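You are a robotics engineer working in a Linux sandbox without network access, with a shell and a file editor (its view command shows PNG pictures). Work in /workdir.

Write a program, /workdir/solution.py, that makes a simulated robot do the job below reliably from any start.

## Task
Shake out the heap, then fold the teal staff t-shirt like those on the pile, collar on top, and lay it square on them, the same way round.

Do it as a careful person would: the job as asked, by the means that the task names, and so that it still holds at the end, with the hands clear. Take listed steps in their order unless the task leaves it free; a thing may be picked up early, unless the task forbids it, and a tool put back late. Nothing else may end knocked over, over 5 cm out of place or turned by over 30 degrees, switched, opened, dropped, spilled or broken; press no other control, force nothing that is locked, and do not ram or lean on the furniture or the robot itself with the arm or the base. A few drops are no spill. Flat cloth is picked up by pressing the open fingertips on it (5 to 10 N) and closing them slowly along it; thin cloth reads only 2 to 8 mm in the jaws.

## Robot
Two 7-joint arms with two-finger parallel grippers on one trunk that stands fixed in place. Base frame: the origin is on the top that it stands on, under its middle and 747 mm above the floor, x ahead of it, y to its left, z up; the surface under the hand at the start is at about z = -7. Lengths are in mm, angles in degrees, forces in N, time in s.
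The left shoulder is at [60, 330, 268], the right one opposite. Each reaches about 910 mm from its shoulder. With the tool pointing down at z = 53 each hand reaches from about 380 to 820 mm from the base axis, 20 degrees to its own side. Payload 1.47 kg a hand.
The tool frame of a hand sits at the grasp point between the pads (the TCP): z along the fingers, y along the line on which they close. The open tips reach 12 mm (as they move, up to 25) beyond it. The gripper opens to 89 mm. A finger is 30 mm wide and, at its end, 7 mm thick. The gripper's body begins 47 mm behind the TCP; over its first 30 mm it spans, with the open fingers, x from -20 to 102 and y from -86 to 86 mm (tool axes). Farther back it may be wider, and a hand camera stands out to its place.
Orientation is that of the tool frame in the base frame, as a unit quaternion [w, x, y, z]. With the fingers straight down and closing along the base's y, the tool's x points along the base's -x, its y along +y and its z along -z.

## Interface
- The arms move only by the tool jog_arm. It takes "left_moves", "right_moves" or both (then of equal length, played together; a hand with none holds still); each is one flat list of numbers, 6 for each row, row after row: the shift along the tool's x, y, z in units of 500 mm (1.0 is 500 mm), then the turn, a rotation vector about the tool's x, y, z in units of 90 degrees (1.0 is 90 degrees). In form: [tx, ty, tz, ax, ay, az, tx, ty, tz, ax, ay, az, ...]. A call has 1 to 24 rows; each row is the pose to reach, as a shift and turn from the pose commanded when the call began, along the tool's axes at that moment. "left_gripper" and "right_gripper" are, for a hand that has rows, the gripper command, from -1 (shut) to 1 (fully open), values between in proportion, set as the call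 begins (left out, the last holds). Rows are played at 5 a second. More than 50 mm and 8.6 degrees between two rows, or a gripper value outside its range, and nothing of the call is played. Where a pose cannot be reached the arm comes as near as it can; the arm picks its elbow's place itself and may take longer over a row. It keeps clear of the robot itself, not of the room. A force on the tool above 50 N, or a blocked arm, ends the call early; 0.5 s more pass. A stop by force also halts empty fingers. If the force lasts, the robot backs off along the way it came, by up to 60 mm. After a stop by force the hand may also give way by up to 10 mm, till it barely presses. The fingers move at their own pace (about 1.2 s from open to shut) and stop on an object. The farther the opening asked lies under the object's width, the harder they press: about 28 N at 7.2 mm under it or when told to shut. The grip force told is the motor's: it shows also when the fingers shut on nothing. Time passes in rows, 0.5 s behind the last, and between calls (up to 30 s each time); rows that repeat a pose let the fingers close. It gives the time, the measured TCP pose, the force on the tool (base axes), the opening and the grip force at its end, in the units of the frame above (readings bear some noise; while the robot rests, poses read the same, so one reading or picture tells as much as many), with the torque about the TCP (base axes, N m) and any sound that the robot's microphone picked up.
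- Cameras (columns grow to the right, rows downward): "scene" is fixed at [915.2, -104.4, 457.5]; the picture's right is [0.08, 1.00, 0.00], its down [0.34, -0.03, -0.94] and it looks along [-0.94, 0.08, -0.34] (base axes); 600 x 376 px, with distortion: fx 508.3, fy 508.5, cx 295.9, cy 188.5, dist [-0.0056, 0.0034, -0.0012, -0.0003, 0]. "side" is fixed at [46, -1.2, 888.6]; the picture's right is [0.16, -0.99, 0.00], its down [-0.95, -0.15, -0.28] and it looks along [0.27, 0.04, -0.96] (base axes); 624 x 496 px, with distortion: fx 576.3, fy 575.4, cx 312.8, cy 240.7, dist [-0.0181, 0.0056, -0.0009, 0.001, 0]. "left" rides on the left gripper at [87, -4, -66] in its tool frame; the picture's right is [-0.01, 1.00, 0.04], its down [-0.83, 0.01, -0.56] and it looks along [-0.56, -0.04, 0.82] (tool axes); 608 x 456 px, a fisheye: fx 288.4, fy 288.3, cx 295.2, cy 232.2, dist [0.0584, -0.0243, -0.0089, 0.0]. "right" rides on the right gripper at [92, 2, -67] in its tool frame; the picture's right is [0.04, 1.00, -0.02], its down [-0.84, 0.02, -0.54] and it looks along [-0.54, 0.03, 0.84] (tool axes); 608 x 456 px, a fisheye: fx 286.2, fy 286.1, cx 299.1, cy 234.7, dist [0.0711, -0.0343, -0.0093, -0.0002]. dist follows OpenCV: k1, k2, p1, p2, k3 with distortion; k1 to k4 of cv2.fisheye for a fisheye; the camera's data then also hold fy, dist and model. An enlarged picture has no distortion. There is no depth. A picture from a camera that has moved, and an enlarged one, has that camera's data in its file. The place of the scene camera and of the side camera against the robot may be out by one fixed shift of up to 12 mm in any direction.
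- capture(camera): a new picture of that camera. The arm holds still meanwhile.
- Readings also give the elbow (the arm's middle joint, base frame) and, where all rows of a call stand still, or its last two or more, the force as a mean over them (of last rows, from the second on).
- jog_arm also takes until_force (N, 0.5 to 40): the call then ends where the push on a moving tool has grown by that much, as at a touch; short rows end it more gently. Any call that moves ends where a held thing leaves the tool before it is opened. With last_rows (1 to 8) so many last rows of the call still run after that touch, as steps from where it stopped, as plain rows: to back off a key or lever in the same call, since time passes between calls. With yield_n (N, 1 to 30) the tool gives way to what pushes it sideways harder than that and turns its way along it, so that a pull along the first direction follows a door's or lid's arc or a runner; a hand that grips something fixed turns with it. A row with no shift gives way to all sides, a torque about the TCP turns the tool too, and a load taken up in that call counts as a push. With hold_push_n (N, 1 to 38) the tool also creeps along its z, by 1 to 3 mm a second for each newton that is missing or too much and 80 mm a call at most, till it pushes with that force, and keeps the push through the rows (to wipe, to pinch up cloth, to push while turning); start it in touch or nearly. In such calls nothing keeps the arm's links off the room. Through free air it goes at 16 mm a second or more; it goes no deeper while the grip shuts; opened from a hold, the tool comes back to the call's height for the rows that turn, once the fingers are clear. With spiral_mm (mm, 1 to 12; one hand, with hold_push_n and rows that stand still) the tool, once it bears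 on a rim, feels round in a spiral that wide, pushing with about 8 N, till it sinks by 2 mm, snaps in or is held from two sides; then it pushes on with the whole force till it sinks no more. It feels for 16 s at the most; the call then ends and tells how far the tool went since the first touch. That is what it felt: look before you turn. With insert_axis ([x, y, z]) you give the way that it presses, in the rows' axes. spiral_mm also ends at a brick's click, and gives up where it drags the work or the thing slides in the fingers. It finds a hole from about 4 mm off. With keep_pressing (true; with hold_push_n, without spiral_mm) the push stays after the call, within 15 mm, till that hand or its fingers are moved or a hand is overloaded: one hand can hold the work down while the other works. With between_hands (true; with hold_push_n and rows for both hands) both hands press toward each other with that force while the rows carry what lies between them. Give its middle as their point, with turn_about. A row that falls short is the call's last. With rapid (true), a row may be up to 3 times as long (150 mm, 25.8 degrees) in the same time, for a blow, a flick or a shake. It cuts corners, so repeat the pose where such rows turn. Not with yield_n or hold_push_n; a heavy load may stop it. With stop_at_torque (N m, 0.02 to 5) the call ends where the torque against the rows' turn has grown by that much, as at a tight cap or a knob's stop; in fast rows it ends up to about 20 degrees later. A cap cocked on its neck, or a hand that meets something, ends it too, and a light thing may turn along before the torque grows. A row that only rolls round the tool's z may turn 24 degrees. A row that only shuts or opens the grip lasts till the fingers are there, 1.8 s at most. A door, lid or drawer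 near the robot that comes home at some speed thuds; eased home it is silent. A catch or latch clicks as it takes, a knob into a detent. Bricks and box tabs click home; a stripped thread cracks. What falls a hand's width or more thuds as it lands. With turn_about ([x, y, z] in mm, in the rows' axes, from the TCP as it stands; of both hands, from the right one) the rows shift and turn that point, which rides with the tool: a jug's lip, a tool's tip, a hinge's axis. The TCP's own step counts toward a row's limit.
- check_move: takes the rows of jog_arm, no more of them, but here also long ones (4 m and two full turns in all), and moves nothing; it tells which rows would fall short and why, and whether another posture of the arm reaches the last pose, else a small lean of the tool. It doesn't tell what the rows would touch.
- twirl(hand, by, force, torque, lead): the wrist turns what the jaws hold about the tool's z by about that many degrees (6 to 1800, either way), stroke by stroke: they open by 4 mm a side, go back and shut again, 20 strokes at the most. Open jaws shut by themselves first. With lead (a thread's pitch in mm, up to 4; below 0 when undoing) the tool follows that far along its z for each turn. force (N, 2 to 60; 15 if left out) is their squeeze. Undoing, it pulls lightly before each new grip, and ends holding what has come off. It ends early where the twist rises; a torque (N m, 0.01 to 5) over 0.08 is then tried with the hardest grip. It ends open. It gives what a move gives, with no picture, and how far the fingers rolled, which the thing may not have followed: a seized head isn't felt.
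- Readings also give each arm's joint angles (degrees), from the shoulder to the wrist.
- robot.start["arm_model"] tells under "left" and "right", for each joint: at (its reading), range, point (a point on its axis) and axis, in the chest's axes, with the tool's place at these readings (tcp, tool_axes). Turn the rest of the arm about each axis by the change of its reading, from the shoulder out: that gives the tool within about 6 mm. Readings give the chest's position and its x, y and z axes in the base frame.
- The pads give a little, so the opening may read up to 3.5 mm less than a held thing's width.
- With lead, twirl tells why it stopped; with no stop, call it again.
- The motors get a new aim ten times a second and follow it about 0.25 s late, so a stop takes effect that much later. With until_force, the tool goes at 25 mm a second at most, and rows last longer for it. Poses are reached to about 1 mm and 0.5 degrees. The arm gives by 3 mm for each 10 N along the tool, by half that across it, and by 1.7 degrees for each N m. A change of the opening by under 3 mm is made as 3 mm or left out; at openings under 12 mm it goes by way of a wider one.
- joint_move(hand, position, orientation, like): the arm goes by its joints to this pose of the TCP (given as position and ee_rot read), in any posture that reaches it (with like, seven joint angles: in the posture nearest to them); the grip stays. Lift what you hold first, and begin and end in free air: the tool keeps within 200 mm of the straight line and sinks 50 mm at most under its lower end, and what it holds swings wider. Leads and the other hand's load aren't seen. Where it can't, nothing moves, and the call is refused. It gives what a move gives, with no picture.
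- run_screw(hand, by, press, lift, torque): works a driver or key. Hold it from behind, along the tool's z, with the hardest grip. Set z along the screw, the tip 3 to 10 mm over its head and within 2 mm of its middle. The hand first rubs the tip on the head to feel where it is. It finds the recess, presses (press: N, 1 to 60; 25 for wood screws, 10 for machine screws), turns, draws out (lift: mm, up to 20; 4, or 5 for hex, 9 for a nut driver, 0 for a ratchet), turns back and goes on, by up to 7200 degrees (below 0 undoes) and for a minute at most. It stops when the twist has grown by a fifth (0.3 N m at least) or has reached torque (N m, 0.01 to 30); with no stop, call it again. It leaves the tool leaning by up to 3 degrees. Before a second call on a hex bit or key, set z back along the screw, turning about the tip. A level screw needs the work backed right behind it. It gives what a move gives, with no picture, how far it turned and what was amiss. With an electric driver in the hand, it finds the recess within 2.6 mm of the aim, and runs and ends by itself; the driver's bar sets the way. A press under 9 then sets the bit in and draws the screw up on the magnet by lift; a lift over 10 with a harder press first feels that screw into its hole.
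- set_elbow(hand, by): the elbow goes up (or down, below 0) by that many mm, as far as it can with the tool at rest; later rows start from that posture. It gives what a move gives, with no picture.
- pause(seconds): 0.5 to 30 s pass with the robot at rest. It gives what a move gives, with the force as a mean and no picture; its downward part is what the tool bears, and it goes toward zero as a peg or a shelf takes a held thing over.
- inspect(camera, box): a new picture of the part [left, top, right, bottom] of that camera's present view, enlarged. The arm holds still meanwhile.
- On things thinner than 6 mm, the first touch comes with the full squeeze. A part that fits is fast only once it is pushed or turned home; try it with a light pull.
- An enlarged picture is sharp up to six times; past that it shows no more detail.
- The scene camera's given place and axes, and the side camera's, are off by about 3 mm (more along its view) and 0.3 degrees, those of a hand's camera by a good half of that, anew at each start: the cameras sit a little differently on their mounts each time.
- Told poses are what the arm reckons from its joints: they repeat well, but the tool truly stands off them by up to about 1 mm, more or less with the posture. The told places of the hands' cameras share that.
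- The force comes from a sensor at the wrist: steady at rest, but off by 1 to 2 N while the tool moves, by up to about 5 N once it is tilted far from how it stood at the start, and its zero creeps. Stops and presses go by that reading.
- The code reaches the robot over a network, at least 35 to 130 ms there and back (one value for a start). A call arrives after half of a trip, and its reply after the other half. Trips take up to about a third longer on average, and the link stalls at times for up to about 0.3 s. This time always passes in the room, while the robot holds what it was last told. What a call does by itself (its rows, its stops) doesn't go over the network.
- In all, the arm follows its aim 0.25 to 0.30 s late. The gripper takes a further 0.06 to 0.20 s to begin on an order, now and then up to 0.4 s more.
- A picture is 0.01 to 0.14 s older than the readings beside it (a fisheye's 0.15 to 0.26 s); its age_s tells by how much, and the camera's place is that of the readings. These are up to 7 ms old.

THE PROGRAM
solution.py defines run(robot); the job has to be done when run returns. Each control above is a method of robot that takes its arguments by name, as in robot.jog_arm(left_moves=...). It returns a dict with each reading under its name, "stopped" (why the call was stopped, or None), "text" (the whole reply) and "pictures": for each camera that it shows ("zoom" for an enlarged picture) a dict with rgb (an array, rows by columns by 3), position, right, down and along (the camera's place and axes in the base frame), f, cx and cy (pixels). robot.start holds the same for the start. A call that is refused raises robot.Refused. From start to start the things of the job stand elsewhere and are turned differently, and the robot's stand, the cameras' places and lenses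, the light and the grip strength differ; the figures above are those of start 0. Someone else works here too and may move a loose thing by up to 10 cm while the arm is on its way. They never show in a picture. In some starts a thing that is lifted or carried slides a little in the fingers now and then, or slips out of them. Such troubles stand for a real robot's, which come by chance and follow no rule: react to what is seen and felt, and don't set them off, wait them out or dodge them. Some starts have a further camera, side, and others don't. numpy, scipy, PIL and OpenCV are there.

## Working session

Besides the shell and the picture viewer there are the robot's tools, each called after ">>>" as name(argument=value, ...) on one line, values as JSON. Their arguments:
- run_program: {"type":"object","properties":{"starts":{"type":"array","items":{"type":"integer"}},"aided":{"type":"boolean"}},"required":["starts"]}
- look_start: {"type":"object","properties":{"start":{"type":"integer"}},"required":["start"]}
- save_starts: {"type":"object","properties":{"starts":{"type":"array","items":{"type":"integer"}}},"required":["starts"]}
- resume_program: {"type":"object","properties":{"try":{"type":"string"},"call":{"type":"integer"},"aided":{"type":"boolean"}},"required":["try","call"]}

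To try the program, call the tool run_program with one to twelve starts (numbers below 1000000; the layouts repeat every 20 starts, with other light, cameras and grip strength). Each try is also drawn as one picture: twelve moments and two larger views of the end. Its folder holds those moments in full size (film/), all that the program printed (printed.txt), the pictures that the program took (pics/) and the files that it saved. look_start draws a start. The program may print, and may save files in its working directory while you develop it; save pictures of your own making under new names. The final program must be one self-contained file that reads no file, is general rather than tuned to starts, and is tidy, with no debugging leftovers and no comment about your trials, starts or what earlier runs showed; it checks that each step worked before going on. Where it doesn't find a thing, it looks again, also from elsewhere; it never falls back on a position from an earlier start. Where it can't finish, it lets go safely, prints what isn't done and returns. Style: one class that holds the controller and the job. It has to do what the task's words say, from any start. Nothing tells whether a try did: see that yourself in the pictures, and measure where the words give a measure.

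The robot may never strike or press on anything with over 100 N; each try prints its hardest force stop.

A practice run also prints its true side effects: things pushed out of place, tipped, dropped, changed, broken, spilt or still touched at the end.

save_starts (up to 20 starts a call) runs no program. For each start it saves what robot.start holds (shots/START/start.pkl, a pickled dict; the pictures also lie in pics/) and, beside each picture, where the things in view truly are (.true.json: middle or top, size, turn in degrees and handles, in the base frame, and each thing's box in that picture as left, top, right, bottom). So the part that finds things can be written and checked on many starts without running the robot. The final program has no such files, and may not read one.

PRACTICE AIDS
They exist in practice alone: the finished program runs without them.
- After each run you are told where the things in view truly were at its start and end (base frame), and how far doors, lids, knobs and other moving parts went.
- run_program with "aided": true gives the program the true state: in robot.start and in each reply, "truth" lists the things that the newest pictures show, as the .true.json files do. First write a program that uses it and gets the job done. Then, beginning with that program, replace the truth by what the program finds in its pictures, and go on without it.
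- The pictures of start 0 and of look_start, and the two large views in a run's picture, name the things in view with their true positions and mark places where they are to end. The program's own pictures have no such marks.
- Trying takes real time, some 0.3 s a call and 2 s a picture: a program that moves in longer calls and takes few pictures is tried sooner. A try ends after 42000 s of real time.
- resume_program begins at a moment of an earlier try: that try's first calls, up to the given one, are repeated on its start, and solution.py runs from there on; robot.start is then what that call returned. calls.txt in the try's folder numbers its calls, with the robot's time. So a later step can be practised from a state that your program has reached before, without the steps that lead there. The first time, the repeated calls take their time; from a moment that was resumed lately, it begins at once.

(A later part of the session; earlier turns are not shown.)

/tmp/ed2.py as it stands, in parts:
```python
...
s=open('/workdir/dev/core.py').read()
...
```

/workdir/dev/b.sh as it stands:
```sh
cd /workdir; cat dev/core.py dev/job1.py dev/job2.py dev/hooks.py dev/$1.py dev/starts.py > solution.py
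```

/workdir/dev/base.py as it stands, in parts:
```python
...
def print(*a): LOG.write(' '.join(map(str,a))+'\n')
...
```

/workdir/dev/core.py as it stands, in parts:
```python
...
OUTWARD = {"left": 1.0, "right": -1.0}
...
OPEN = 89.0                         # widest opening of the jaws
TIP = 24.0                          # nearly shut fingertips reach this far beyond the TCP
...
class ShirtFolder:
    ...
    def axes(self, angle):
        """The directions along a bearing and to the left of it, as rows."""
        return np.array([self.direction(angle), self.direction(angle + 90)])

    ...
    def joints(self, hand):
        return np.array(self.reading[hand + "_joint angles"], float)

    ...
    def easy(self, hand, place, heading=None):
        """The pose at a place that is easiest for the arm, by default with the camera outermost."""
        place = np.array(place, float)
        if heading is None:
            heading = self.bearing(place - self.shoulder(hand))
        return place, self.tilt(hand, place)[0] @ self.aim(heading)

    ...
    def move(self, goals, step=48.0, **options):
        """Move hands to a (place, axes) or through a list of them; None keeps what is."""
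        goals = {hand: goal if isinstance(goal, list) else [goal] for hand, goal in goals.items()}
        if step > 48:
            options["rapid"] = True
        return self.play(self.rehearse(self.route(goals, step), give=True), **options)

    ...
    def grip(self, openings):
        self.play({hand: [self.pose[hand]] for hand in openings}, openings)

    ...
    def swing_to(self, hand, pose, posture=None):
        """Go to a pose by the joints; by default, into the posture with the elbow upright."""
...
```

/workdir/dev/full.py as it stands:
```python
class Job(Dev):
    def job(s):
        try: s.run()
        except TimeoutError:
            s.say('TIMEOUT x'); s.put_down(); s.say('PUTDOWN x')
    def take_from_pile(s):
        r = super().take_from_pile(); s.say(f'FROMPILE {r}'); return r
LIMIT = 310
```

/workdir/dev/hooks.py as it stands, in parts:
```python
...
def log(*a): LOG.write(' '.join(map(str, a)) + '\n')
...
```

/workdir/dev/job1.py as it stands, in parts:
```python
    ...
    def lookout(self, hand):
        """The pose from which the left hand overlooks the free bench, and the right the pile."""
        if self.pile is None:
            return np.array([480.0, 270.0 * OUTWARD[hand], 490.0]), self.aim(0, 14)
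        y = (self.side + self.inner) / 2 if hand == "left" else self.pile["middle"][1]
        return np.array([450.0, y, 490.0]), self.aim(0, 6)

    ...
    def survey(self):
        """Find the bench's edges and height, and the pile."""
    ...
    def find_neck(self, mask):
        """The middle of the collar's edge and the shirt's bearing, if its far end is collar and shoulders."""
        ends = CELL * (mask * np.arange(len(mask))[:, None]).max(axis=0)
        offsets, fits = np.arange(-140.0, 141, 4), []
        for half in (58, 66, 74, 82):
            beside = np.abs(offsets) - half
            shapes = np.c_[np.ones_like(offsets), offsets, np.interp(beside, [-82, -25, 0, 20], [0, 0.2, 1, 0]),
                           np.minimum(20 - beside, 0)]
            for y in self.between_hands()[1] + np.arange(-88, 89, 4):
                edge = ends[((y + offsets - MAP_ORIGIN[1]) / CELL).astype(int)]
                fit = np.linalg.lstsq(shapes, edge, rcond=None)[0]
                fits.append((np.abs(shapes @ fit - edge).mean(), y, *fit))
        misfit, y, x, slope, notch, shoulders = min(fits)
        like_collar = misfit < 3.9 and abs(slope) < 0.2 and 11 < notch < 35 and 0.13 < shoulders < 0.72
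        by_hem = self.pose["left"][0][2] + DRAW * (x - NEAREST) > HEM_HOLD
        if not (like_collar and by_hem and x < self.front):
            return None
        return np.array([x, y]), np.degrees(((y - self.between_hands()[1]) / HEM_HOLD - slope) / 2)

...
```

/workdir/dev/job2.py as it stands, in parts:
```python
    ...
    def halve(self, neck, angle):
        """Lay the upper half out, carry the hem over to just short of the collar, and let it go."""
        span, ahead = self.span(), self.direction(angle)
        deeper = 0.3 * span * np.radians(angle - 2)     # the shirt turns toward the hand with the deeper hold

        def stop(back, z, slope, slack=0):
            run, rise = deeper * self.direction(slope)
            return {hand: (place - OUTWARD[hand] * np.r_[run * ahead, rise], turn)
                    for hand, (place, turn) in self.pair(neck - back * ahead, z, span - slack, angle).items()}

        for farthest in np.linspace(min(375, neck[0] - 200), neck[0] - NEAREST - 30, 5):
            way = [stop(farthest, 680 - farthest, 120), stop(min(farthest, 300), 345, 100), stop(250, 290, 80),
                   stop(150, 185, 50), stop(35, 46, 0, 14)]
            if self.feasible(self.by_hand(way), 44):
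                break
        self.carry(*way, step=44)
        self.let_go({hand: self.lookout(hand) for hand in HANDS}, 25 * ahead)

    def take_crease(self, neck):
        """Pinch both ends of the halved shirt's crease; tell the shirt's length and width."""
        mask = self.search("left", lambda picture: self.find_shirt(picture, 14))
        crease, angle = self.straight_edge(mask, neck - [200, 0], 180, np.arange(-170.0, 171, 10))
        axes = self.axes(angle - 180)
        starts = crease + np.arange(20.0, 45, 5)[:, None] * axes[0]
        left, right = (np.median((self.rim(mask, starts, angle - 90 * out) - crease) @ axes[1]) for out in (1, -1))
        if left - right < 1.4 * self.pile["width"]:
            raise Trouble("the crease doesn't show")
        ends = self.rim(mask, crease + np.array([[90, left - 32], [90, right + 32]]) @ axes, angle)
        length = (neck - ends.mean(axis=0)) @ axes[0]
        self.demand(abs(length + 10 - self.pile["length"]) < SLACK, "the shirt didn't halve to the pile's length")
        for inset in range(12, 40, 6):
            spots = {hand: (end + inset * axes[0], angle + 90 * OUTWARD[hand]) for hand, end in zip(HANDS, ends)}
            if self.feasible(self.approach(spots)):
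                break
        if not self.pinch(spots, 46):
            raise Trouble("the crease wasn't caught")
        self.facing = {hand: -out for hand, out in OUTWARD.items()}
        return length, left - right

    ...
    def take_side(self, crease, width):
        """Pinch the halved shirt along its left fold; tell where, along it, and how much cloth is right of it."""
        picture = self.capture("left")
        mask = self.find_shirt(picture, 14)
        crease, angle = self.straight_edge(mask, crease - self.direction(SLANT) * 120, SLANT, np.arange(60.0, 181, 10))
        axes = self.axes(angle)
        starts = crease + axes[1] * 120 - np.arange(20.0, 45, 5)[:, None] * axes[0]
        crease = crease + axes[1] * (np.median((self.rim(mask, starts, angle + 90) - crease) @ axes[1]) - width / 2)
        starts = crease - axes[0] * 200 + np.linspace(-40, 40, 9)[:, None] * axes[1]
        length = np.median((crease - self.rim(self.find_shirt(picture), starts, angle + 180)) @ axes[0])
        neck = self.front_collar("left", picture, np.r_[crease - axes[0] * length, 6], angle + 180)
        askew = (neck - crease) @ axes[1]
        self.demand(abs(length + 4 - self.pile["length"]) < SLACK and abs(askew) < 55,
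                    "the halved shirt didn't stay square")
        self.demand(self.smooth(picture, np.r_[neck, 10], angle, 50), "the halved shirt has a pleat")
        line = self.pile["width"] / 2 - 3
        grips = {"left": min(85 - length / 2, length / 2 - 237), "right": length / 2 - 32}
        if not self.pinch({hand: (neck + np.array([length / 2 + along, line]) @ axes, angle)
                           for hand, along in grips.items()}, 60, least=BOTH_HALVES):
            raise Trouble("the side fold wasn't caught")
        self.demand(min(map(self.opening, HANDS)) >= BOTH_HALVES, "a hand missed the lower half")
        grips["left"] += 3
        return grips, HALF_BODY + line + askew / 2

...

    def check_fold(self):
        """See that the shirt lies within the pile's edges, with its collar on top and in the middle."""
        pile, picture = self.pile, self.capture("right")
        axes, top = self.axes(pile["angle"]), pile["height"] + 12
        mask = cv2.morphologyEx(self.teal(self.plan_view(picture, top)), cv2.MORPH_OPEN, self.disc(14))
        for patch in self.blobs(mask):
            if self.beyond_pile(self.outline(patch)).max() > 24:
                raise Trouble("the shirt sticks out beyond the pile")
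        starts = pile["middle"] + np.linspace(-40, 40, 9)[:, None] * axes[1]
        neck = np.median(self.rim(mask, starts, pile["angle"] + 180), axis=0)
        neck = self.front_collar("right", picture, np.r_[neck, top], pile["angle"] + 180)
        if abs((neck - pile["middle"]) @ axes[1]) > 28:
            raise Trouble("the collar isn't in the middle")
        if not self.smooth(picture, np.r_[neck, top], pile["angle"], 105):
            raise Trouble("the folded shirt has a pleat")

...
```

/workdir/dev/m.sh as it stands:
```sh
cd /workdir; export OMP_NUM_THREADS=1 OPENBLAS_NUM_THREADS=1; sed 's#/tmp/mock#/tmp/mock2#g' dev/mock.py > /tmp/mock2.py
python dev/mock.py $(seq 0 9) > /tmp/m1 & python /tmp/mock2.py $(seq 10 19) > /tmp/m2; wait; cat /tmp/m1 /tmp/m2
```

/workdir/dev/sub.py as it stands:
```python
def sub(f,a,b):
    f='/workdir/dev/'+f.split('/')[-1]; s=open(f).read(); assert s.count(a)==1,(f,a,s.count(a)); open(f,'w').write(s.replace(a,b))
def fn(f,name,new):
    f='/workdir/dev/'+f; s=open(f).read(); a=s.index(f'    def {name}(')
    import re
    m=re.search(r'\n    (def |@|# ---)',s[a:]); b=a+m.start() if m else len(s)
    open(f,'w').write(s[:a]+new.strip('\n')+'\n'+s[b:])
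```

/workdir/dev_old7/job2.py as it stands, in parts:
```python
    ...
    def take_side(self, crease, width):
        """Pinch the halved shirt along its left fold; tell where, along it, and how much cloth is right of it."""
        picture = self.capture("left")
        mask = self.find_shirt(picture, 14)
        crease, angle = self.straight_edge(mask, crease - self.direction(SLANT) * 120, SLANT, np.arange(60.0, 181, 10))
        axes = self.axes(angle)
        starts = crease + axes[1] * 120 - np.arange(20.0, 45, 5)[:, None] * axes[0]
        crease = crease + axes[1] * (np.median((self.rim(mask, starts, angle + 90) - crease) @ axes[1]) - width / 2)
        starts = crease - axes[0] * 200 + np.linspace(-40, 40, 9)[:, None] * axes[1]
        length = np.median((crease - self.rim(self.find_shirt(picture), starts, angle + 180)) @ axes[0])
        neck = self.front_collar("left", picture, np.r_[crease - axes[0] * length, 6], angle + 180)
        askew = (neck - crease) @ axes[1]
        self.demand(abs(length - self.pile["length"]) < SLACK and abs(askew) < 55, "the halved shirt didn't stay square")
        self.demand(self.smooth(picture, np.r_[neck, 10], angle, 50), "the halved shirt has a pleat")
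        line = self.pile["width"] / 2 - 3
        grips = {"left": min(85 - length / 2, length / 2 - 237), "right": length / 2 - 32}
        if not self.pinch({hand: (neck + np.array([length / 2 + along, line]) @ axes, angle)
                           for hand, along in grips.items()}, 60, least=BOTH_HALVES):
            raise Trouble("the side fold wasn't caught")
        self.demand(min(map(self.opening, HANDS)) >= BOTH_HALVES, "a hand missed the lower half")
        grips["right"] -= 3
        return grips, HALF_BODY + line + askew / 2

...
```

View /workdir/v/a.jpg

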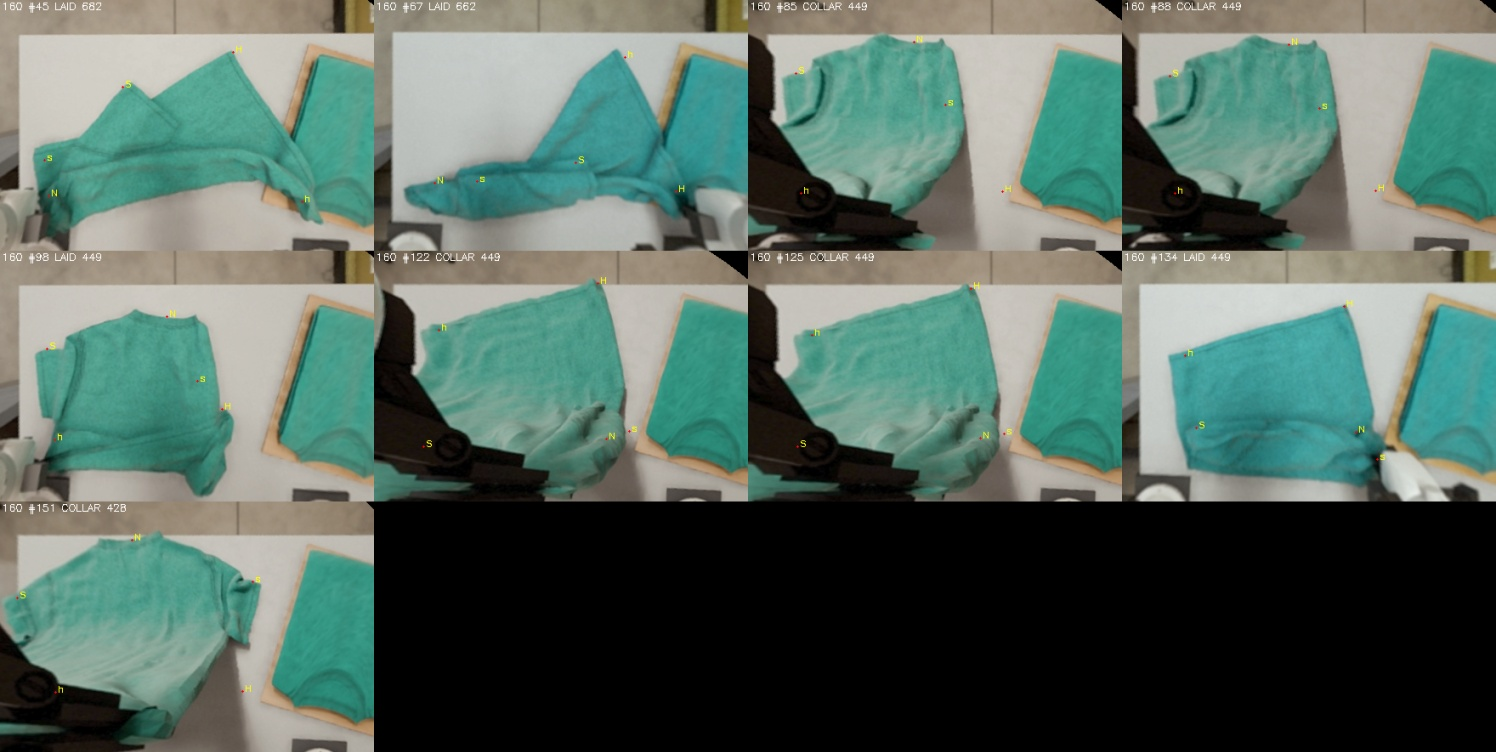

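```bash
cd /workdir && for d in runs/02[12]_start*; do echo -n "${d##*start}:$(grep -A1 DRAPED $d/log.txt | grep HHSSN | awk '{print $4}') "; done; echo; python - <<'EOF'
import cv2,glob,numpy as np
ims=[]
for n in (162,167,168,173,175,189):
    f=sorted(glob.glob(f'/workdir/runs/022_start{n}/film/*.png'))[-1]; im=cv2.imread(f); ims.append(im)
print(ims[0].shape)
h=min(i.shape[0] for i in ims); w=min(i.shape[1] for i in ims); ims=[cv2.resize(i,(750,int(750*h/w))) for i in ims]
cv2.imwrite('/workdir/v/a.jpg',np.vstack([np.hstack(ims[i:i+2]) for i in (0,2,4)]))
EOF
```

```text
140:105 141:89 143:90 144: 145:102 149:110 150:89 151: 154:84 156:92 158:81 159:84 160:79 162:93 166:91 167:97 168:95 169: 172:89 173:97 175:84 178:96 189:87 209:89 
(400, 640, 3)
```

View /workdir/v/a.jpg

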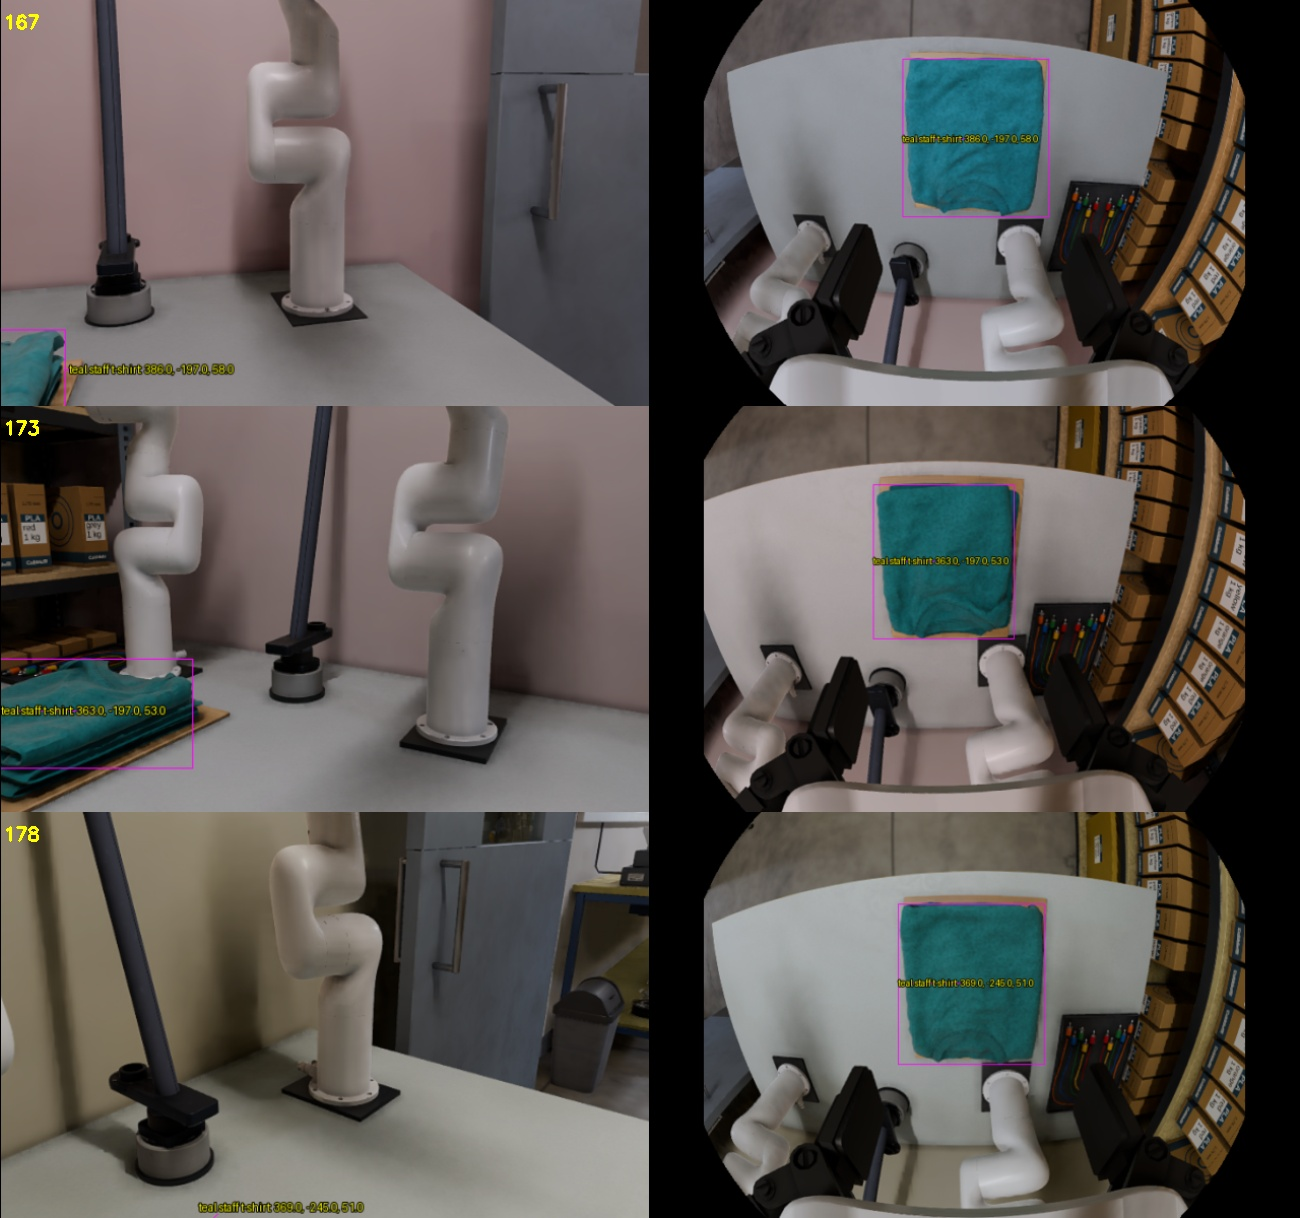

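```bash
cd /workdir && cat > dev/ends.py <<'EOF'
"""large end views: python dev/ends.py RUN cols width starts"""
import cv2,sys,numpy as np
run,cols,w=sys.argv[1],int(sys.argv[2]),int(sys.argv[3]); ims=[]
for n in sys.argv[4:]:
    im=cv2.imread(f'/workdir/runs/{run}_start{n}/film.png'); H,W=im.shape[:2]; im=im[int(H*.6):]
    im=cv2.resize(im,(w,im.shape[0]*w//W),interpolation=cv2.INTER_AREA); cv2.putText(im,n,(3,28),0,.6,(0,255,255),2); ims.append(im)
print(H,W)
while len(ims)%cols: ims.append(ims[0]*0)
cv2.imwrite('/workdir/v/a.jpg',np.vstack([np.hstack(ims[i:i+cols]) for i in range(0,len(ims),cols)]))
EOF
python dev/ends.py 022 1 1300 167 173 178
```

```text
1000 1280
```

View /workdir/v/a.jpg

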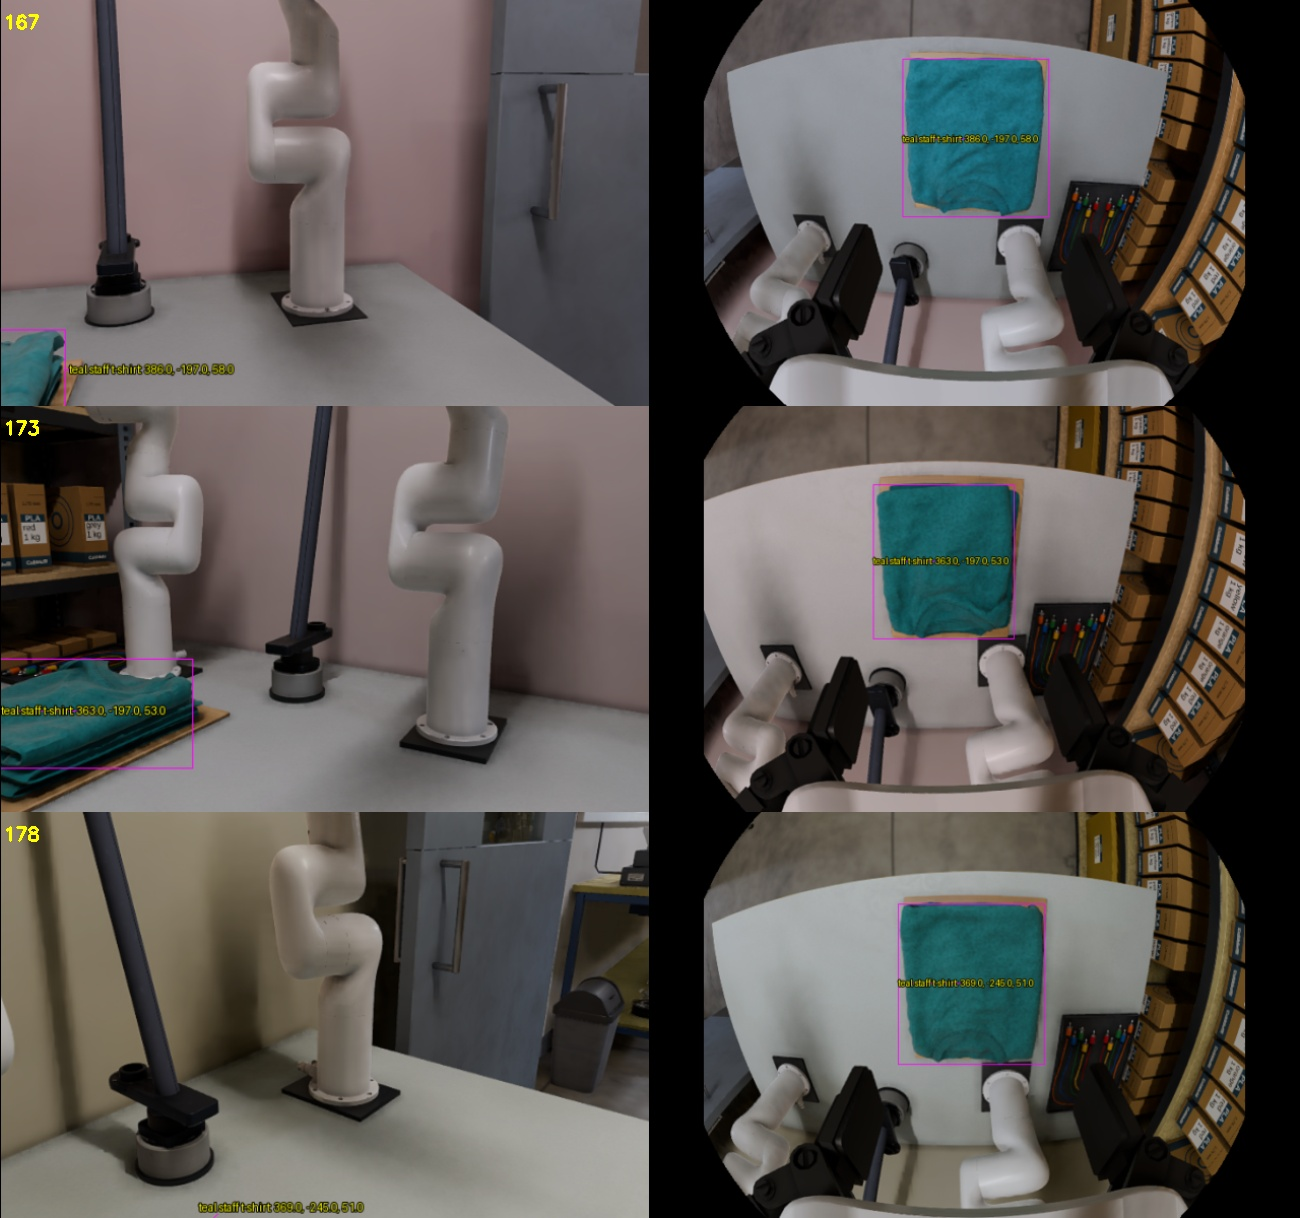

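```bash
cd /workdir && python - <<'EOF'
import sys; sys.path.insert(0,'/workdir/dev')
from sub import *
J1,J2='job1.py','job2.py'
sub(J1,'11 < notch < 35','10 < notch < 35')
sub(J2,'abs(length + 4 - self.pile["length"])','abs(length - self.pile["length"])')
sub(J2,'abs(length + 10 - self.pile["length"])','abs(length + 10 - self.pile["length"])')
sub(J2,'''        deeper = 0.3 * span * np.radians(angle - 2)     # the shirt turns toward the hand with the deeper hold
''','''        deeper = 0.3 * span * np.radians(angle - 2)     # the shirt turns toward the hand with the deeper hold
        short = 33 if self.facing == OUTWARD else 48    # swapped hands hold more of the hem
''')
sub(J2,'stop(35, 46, 0, 14)','stop(short, 46, 0, 14)')
sub(J2,'''    def check_fold(self):''','''    def pat(self):
        """Pat the folded shirt flat along both of its sides."""
        pile, alongs = self.pile, [120, 45, -20, -75, -130]
        way = []
        for offset in [(along, 88) for along in alongs] + [(along, -88) for along in alongs[::-1]]:
            tip = np.r_[pile["middle"] + offset @ self.axes(pile["angle"]), pile["height"]]
            turn = self.easy("right", tip + [0, 0, TIP + 30], pile["angle"])[1]
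            way += [(tip + [0, 0, above] - TIP * turn[:, 2], turn) for above in (60, 60, 6, 6, 60)]
        self.move({"right": way + [self.lookout("right")]}, grip={"right": 50})
        self.grip({"right": OPEN})

    def check_fold(self):''')
open('dev/mk5.py','w').write('''
class Job(Dev):
    def job(s):
        s.survey(); out = []; P = dict(s.pile, width=266, length=336)
        for dx, dy, da in ((0, 0, 0), (-12, -10, 5), (-25, 20, -5)):
            s.pile = dict(P, middle=P['middle'] + [dx, dy], angle=P['angle'] + da); s.swing_to('right', s.lookout('right')); t = s.reading['time']
            try: s.pat(); out.append((round(s.reading['time'] - t), round(s.joints('right')[2])))
            except Trouble as e: out.append(str(e))
        log(P['middle'], round(P['angle']), *out)
''')
EOF
sh dev/b.sh mk5; sh dev/m.sh
```

```text
0 t 101 gap (42, 25, ()) j3 21 0 | [ 358. -387.] -12 (22, -3) (22, -2) (35, -3)
1 t 111 gap (17, 20, ()) j3 26 0 | [ 364. -259.] 8 (29, -3) (31, -4) (29, -2)
2 t 88 gap (90, 24, ()) j3 20 0 | [ 358. -206.] 10 (22, -4) (22, -3) (22, -4)
3 t 122 gap (9, 22, ()) j3 27 0 | [ 358. -288.] 7 (42, -3) (29, -3) (29, -4)
4 t 110 gap (24, 20, ()) j3 25 0 | [ 344. -204.] 7 (31, -5) (29, -3) (28, -3)
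5 t 118 gap (29, 29, ()) j3 30 0 | [ 356. -216.] -5 (33, -5) (35, -4) (29, -4)
6 t 100 gap (28, 25, ()) j3 22 0 | [ 372. -206.] 5 (22, -4) (27, -4) (29, -4)
7 t 110 gap (14, 28, ()) j3 21 0 | [ 369. -179.] 0 (23, -4) (32, -6) (34, -6)
8 t 101 gap (47, 25, ()) j3 22 0 | [ 338. -201.] 5 (22, -4) (22, -3) (35, -4)
9 t 99 gap (49, 26, ()) j3 23 0 | [ 376. -460.] 10 (23, -4) (23, -5) (31, -5)
10 t 104 gap (19, 12, ()) j3 29 0 | [ 355. -207.] -5 (27, -3) (27, -2) (28, -3)
11 t 101 gap (30, 25, ()) j3 21 0 | [ 381. -229.] 3 (22, -3) (22, -2) (35, -5)
12 t 88 gap (92, 24, ()) j3 20 0 | [ 361. -213.] 8 (22, -4) (22, -3) (22, -4)
13 t 106 gap (21, 12, ()) j3 25 0 | [ 344. -189.] 3 (30, -5) (27, -3) (27, -3)
14 t 115 gap (20, 13, ()) j3 23 0 | [ 377. -228.] 0 (33, -4) (33, -4) (27, -2)
15 t 89 gap (94, 17, ()) j3 19 0 | [ 376. -209.] 2 (22, -4) (22, -3) (23, -4)
16 t 106 gap (21, 19, ()) j3 23 0 | [ 350. -220.] 24 (23, -3) (34, -5) (28, -4)
17 t 113 gap (21, 28, ()) j3 24 0 | [ 368. -235.] -3 (33, -4) (31, -3) (28, -2)
18 t 118 gap (37, 22, ()) j3 25 0 | [ 347. -244.] 4 (34, -4) (35, -3) (28, -2)
19 t 106 gap (36, 19, ()) j3 25 0 | [ 351. -296.] 5 (23, -2) (34, -4) (27, -2)
```

```bash
cd /workdir; wc -l dev/core.py dev/job1.py dev/job2.py dev/full.py dev/hooks.py; cat dev/b.sh; cat dev/full.py; cat dev/hooks.py
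```

```text
  569 dev/core.py
  450 dev/job1.py
  222 dev/job2.py
    8 dev/full.py
   86 dev/hooks.py
 1335 total
cd /workdir; cat dev/core.py dev/job1.py dev/job2.py dev/hooks.py dev/$1.py dev/starts.py > solution.py
class Job(Dev):
    def job(s):
        try: s.run()
        except TimeoutError:
            s.say('TIMEOUT x'); s.put_down(); s.say('PUTDOWN x')
    def take_from_pile(s):
        r = super().take_from_pile(); s.say(f'FROMPILE {r}'); return r
LIMIT = 310


import time, pickle, traceback
LOG = open('log.txt', 'w', buffering=1)
def log(*a): LOG.write(' '.join(map(str, a)) + '\n')
np.set_printoptions(precision=0, suppress=True, linewidth=200)
class Counted:
    def __init__(s, r): s.r = r; s.n = 0; s.start = r.start; s.Refused = r.Refused; s.truth = r.start.get('truth')
    def __getattr__(s, k):
        f = getattr(s.r, k)
        def g(**kw):
            s.n += 1; rep = f(**kw)
            if rep.get('truth'): s.truth = rep['truth']
            if rep.get('stopped') and 'asked' not in rep['stopped']: log('  STOP', rep['stopped'])
            return rep
        return g
class Dev(ShirtFolder):
    def __init__(s, robot):
        s.t0 = time.time(); s.np = 0; super().__init__(Counted(robot))
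    def say(s, m=''):
        l = s.reading
        log(f'[#{s.robot.n} {time.time()-s.t0:.0f}s t={l["time"]:.0f}]', m, *[f"{h[0].upper()}{s.measured(h)[0].round().astype(int).tolist()} F{s.force(h).round(1).tolist()} o{l[h+'_opening']}".replace(', ', ',') for h in HANDS])
    def capture(s, c):
        p = super().capture(c); s.keep(p, c); return p
    def state(s): return {k: v for k, v in s.__dict__.items() if k not in ('robot', 'reading', 't0', 'np')}
    def keep(s, p, c):
        q = dict(p); q['rgb'] = cv2.imencode('.jpg', p['rgb'], [cv2.IMWRITE_JPEG_QUALITY, 97, cv2.IMWRITE_JPEG_SAMPLING_FACTOR, cv2.IMWRITE_JPEG_SAMPLING_FACTOR_444])[1]
        pickle.dump(dict(pic=q, state=s.state(), K=s.kp(False)), open(f'p{s.robot.n:03d}_{c}.pkl', 'wb'))
    def kp(s, show=True):
        t = s.robot.truth
        for T in (t['things'] if isinstance(t, dict) else t or []):
            if 'staff' in T['name']:
                K = s.to_bench(T['own_corners'] + [T['neck']])
                if show: log('   HHSSN', str(K.round().astype(int).tolist()).replace(', ', ','), T['lies_open'], round(T['top_z'] - s.level[2]))
                return K
    def enlarge(s, c, pic, place, r):
        p = super().enlarge(c, pic, place, r); s.keep(p, 'zoom'); return p
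    def shots(s, m):
        s.capture('scene'); s.capture('right'); s.capture('left'); s.kp(); s.say(m); log('   q', s.joints('left'), s.joints('right'))
    def shut(s, hands):
        super().shut(hands); s.say('pinched')
    def survey(s):
        super().survey(); log(s.front, s.side, round(s.inner), s.level, {k: np.round(v, 1).tolist() for k, v in s.pile.items() if k != 'corner'})
    def set_pile(s, p, pic):
        if s.pile is not None: s.say(f'PILEMOVED {p["middle"] - s.pile["middle"]} {p["angle"] - s.pile["angle"]:.1f}')
        super().set_pile(p, pic)
    def hanging_length(s, h):
        r = super().hanging_length(h); s.say(f'hang {r and round(r)}'); return r
    def shake_out(s, most):
        if s.reading['time'] > LIMIT: raise TimeoutError
        r = super().shake_out(most); s.say(f'stretched {r:.0f}'); return r
    def find_hem(s, m):
        r = super().find_hem(m); s.kp(); s.say(f'LAID {r is not None}'); return r
    def draw_in(s, spare, *a):
        r = super().draw_in(spare, *a); s.say(f'DRAWN {spare} z{s.pose["left"][0][2]:.0f} {r[1] is not None and s.far_end(r[1]) - [s.front, s.between_hands()[1]]}'); return r
    def find_neck(s, m):
        r = super().find_neck(m); K = s.kp(); s.say(f'COLLAR {r and np.r_[r[0], 10 * r[1]]}' + (f' true {K[4,:2]} {K[0,1] > K[1,1]}' if K is not None else '')); return r
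    def halve(s, neck, angle):
        s.say(f'CLOTH {s.pose["left"][0][2] + DRAW * (neck[0] - s.pose["left"][0][0]) - 63:.0f}'); super().halve(neck, angle)
    def neckline(s, *a):
        r = super().neckline(*a); log('   seam', round(r[0], 2), a[1]); return r
    def smooth(s, *a):
        r = super().smooth(*a); s.say(f'SMOOTH {100 * s.dbg[0]:.1f}/{100 * s.dbg[1]:.2f}'); return r
    def swap_hands(s): s.say('SWAP x'); super().swap_hands(); s.kp()
    def take_crease(s, neck):
        try: r = None; r = super().take_crease(neck); return r
        finally: s.kp(); s.say(f'HALVED {r and np.round(r)}')
    def take_side(s, *a):
        try: r = None; r = super().take_side(*a); return r
        finally: s.kp(); s.say(f'TURNED {r and (round(r[0]["right"]), round(r[1]))}')
    def feasible(s, *a):
        r = super().feasible(*a)
        if not r: log('   infeasible', a[1:])
        return r
    def check_fold(s):
        s.say('DRAPED x'); s.enlarge('right', s.capture('right'), np.r_[s.pile['middle'], 60], 260); s.kp(); super().check_fold(); s.say('DONE')
    def attempt(s):
        if s.reading['time'] > LIMIT: raise TimeoutError
        try: super().attempt()
        except (Trouble, s.robot.Refused) as e:
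            log('   ', [(f.name, f.lineno) for f in traceback.extract_tb(e.__traceback__)]); s.say(f'TROUBLE {e}'); raise
LIMIT = 1e9
def run(robot):
    s = Job(robot)
    try: s.job()
    except Exception as e: log([(f.name, f.lineno) for f in traceback.extract_tb(e.__traceback__)]); s.say(repr(e))
```

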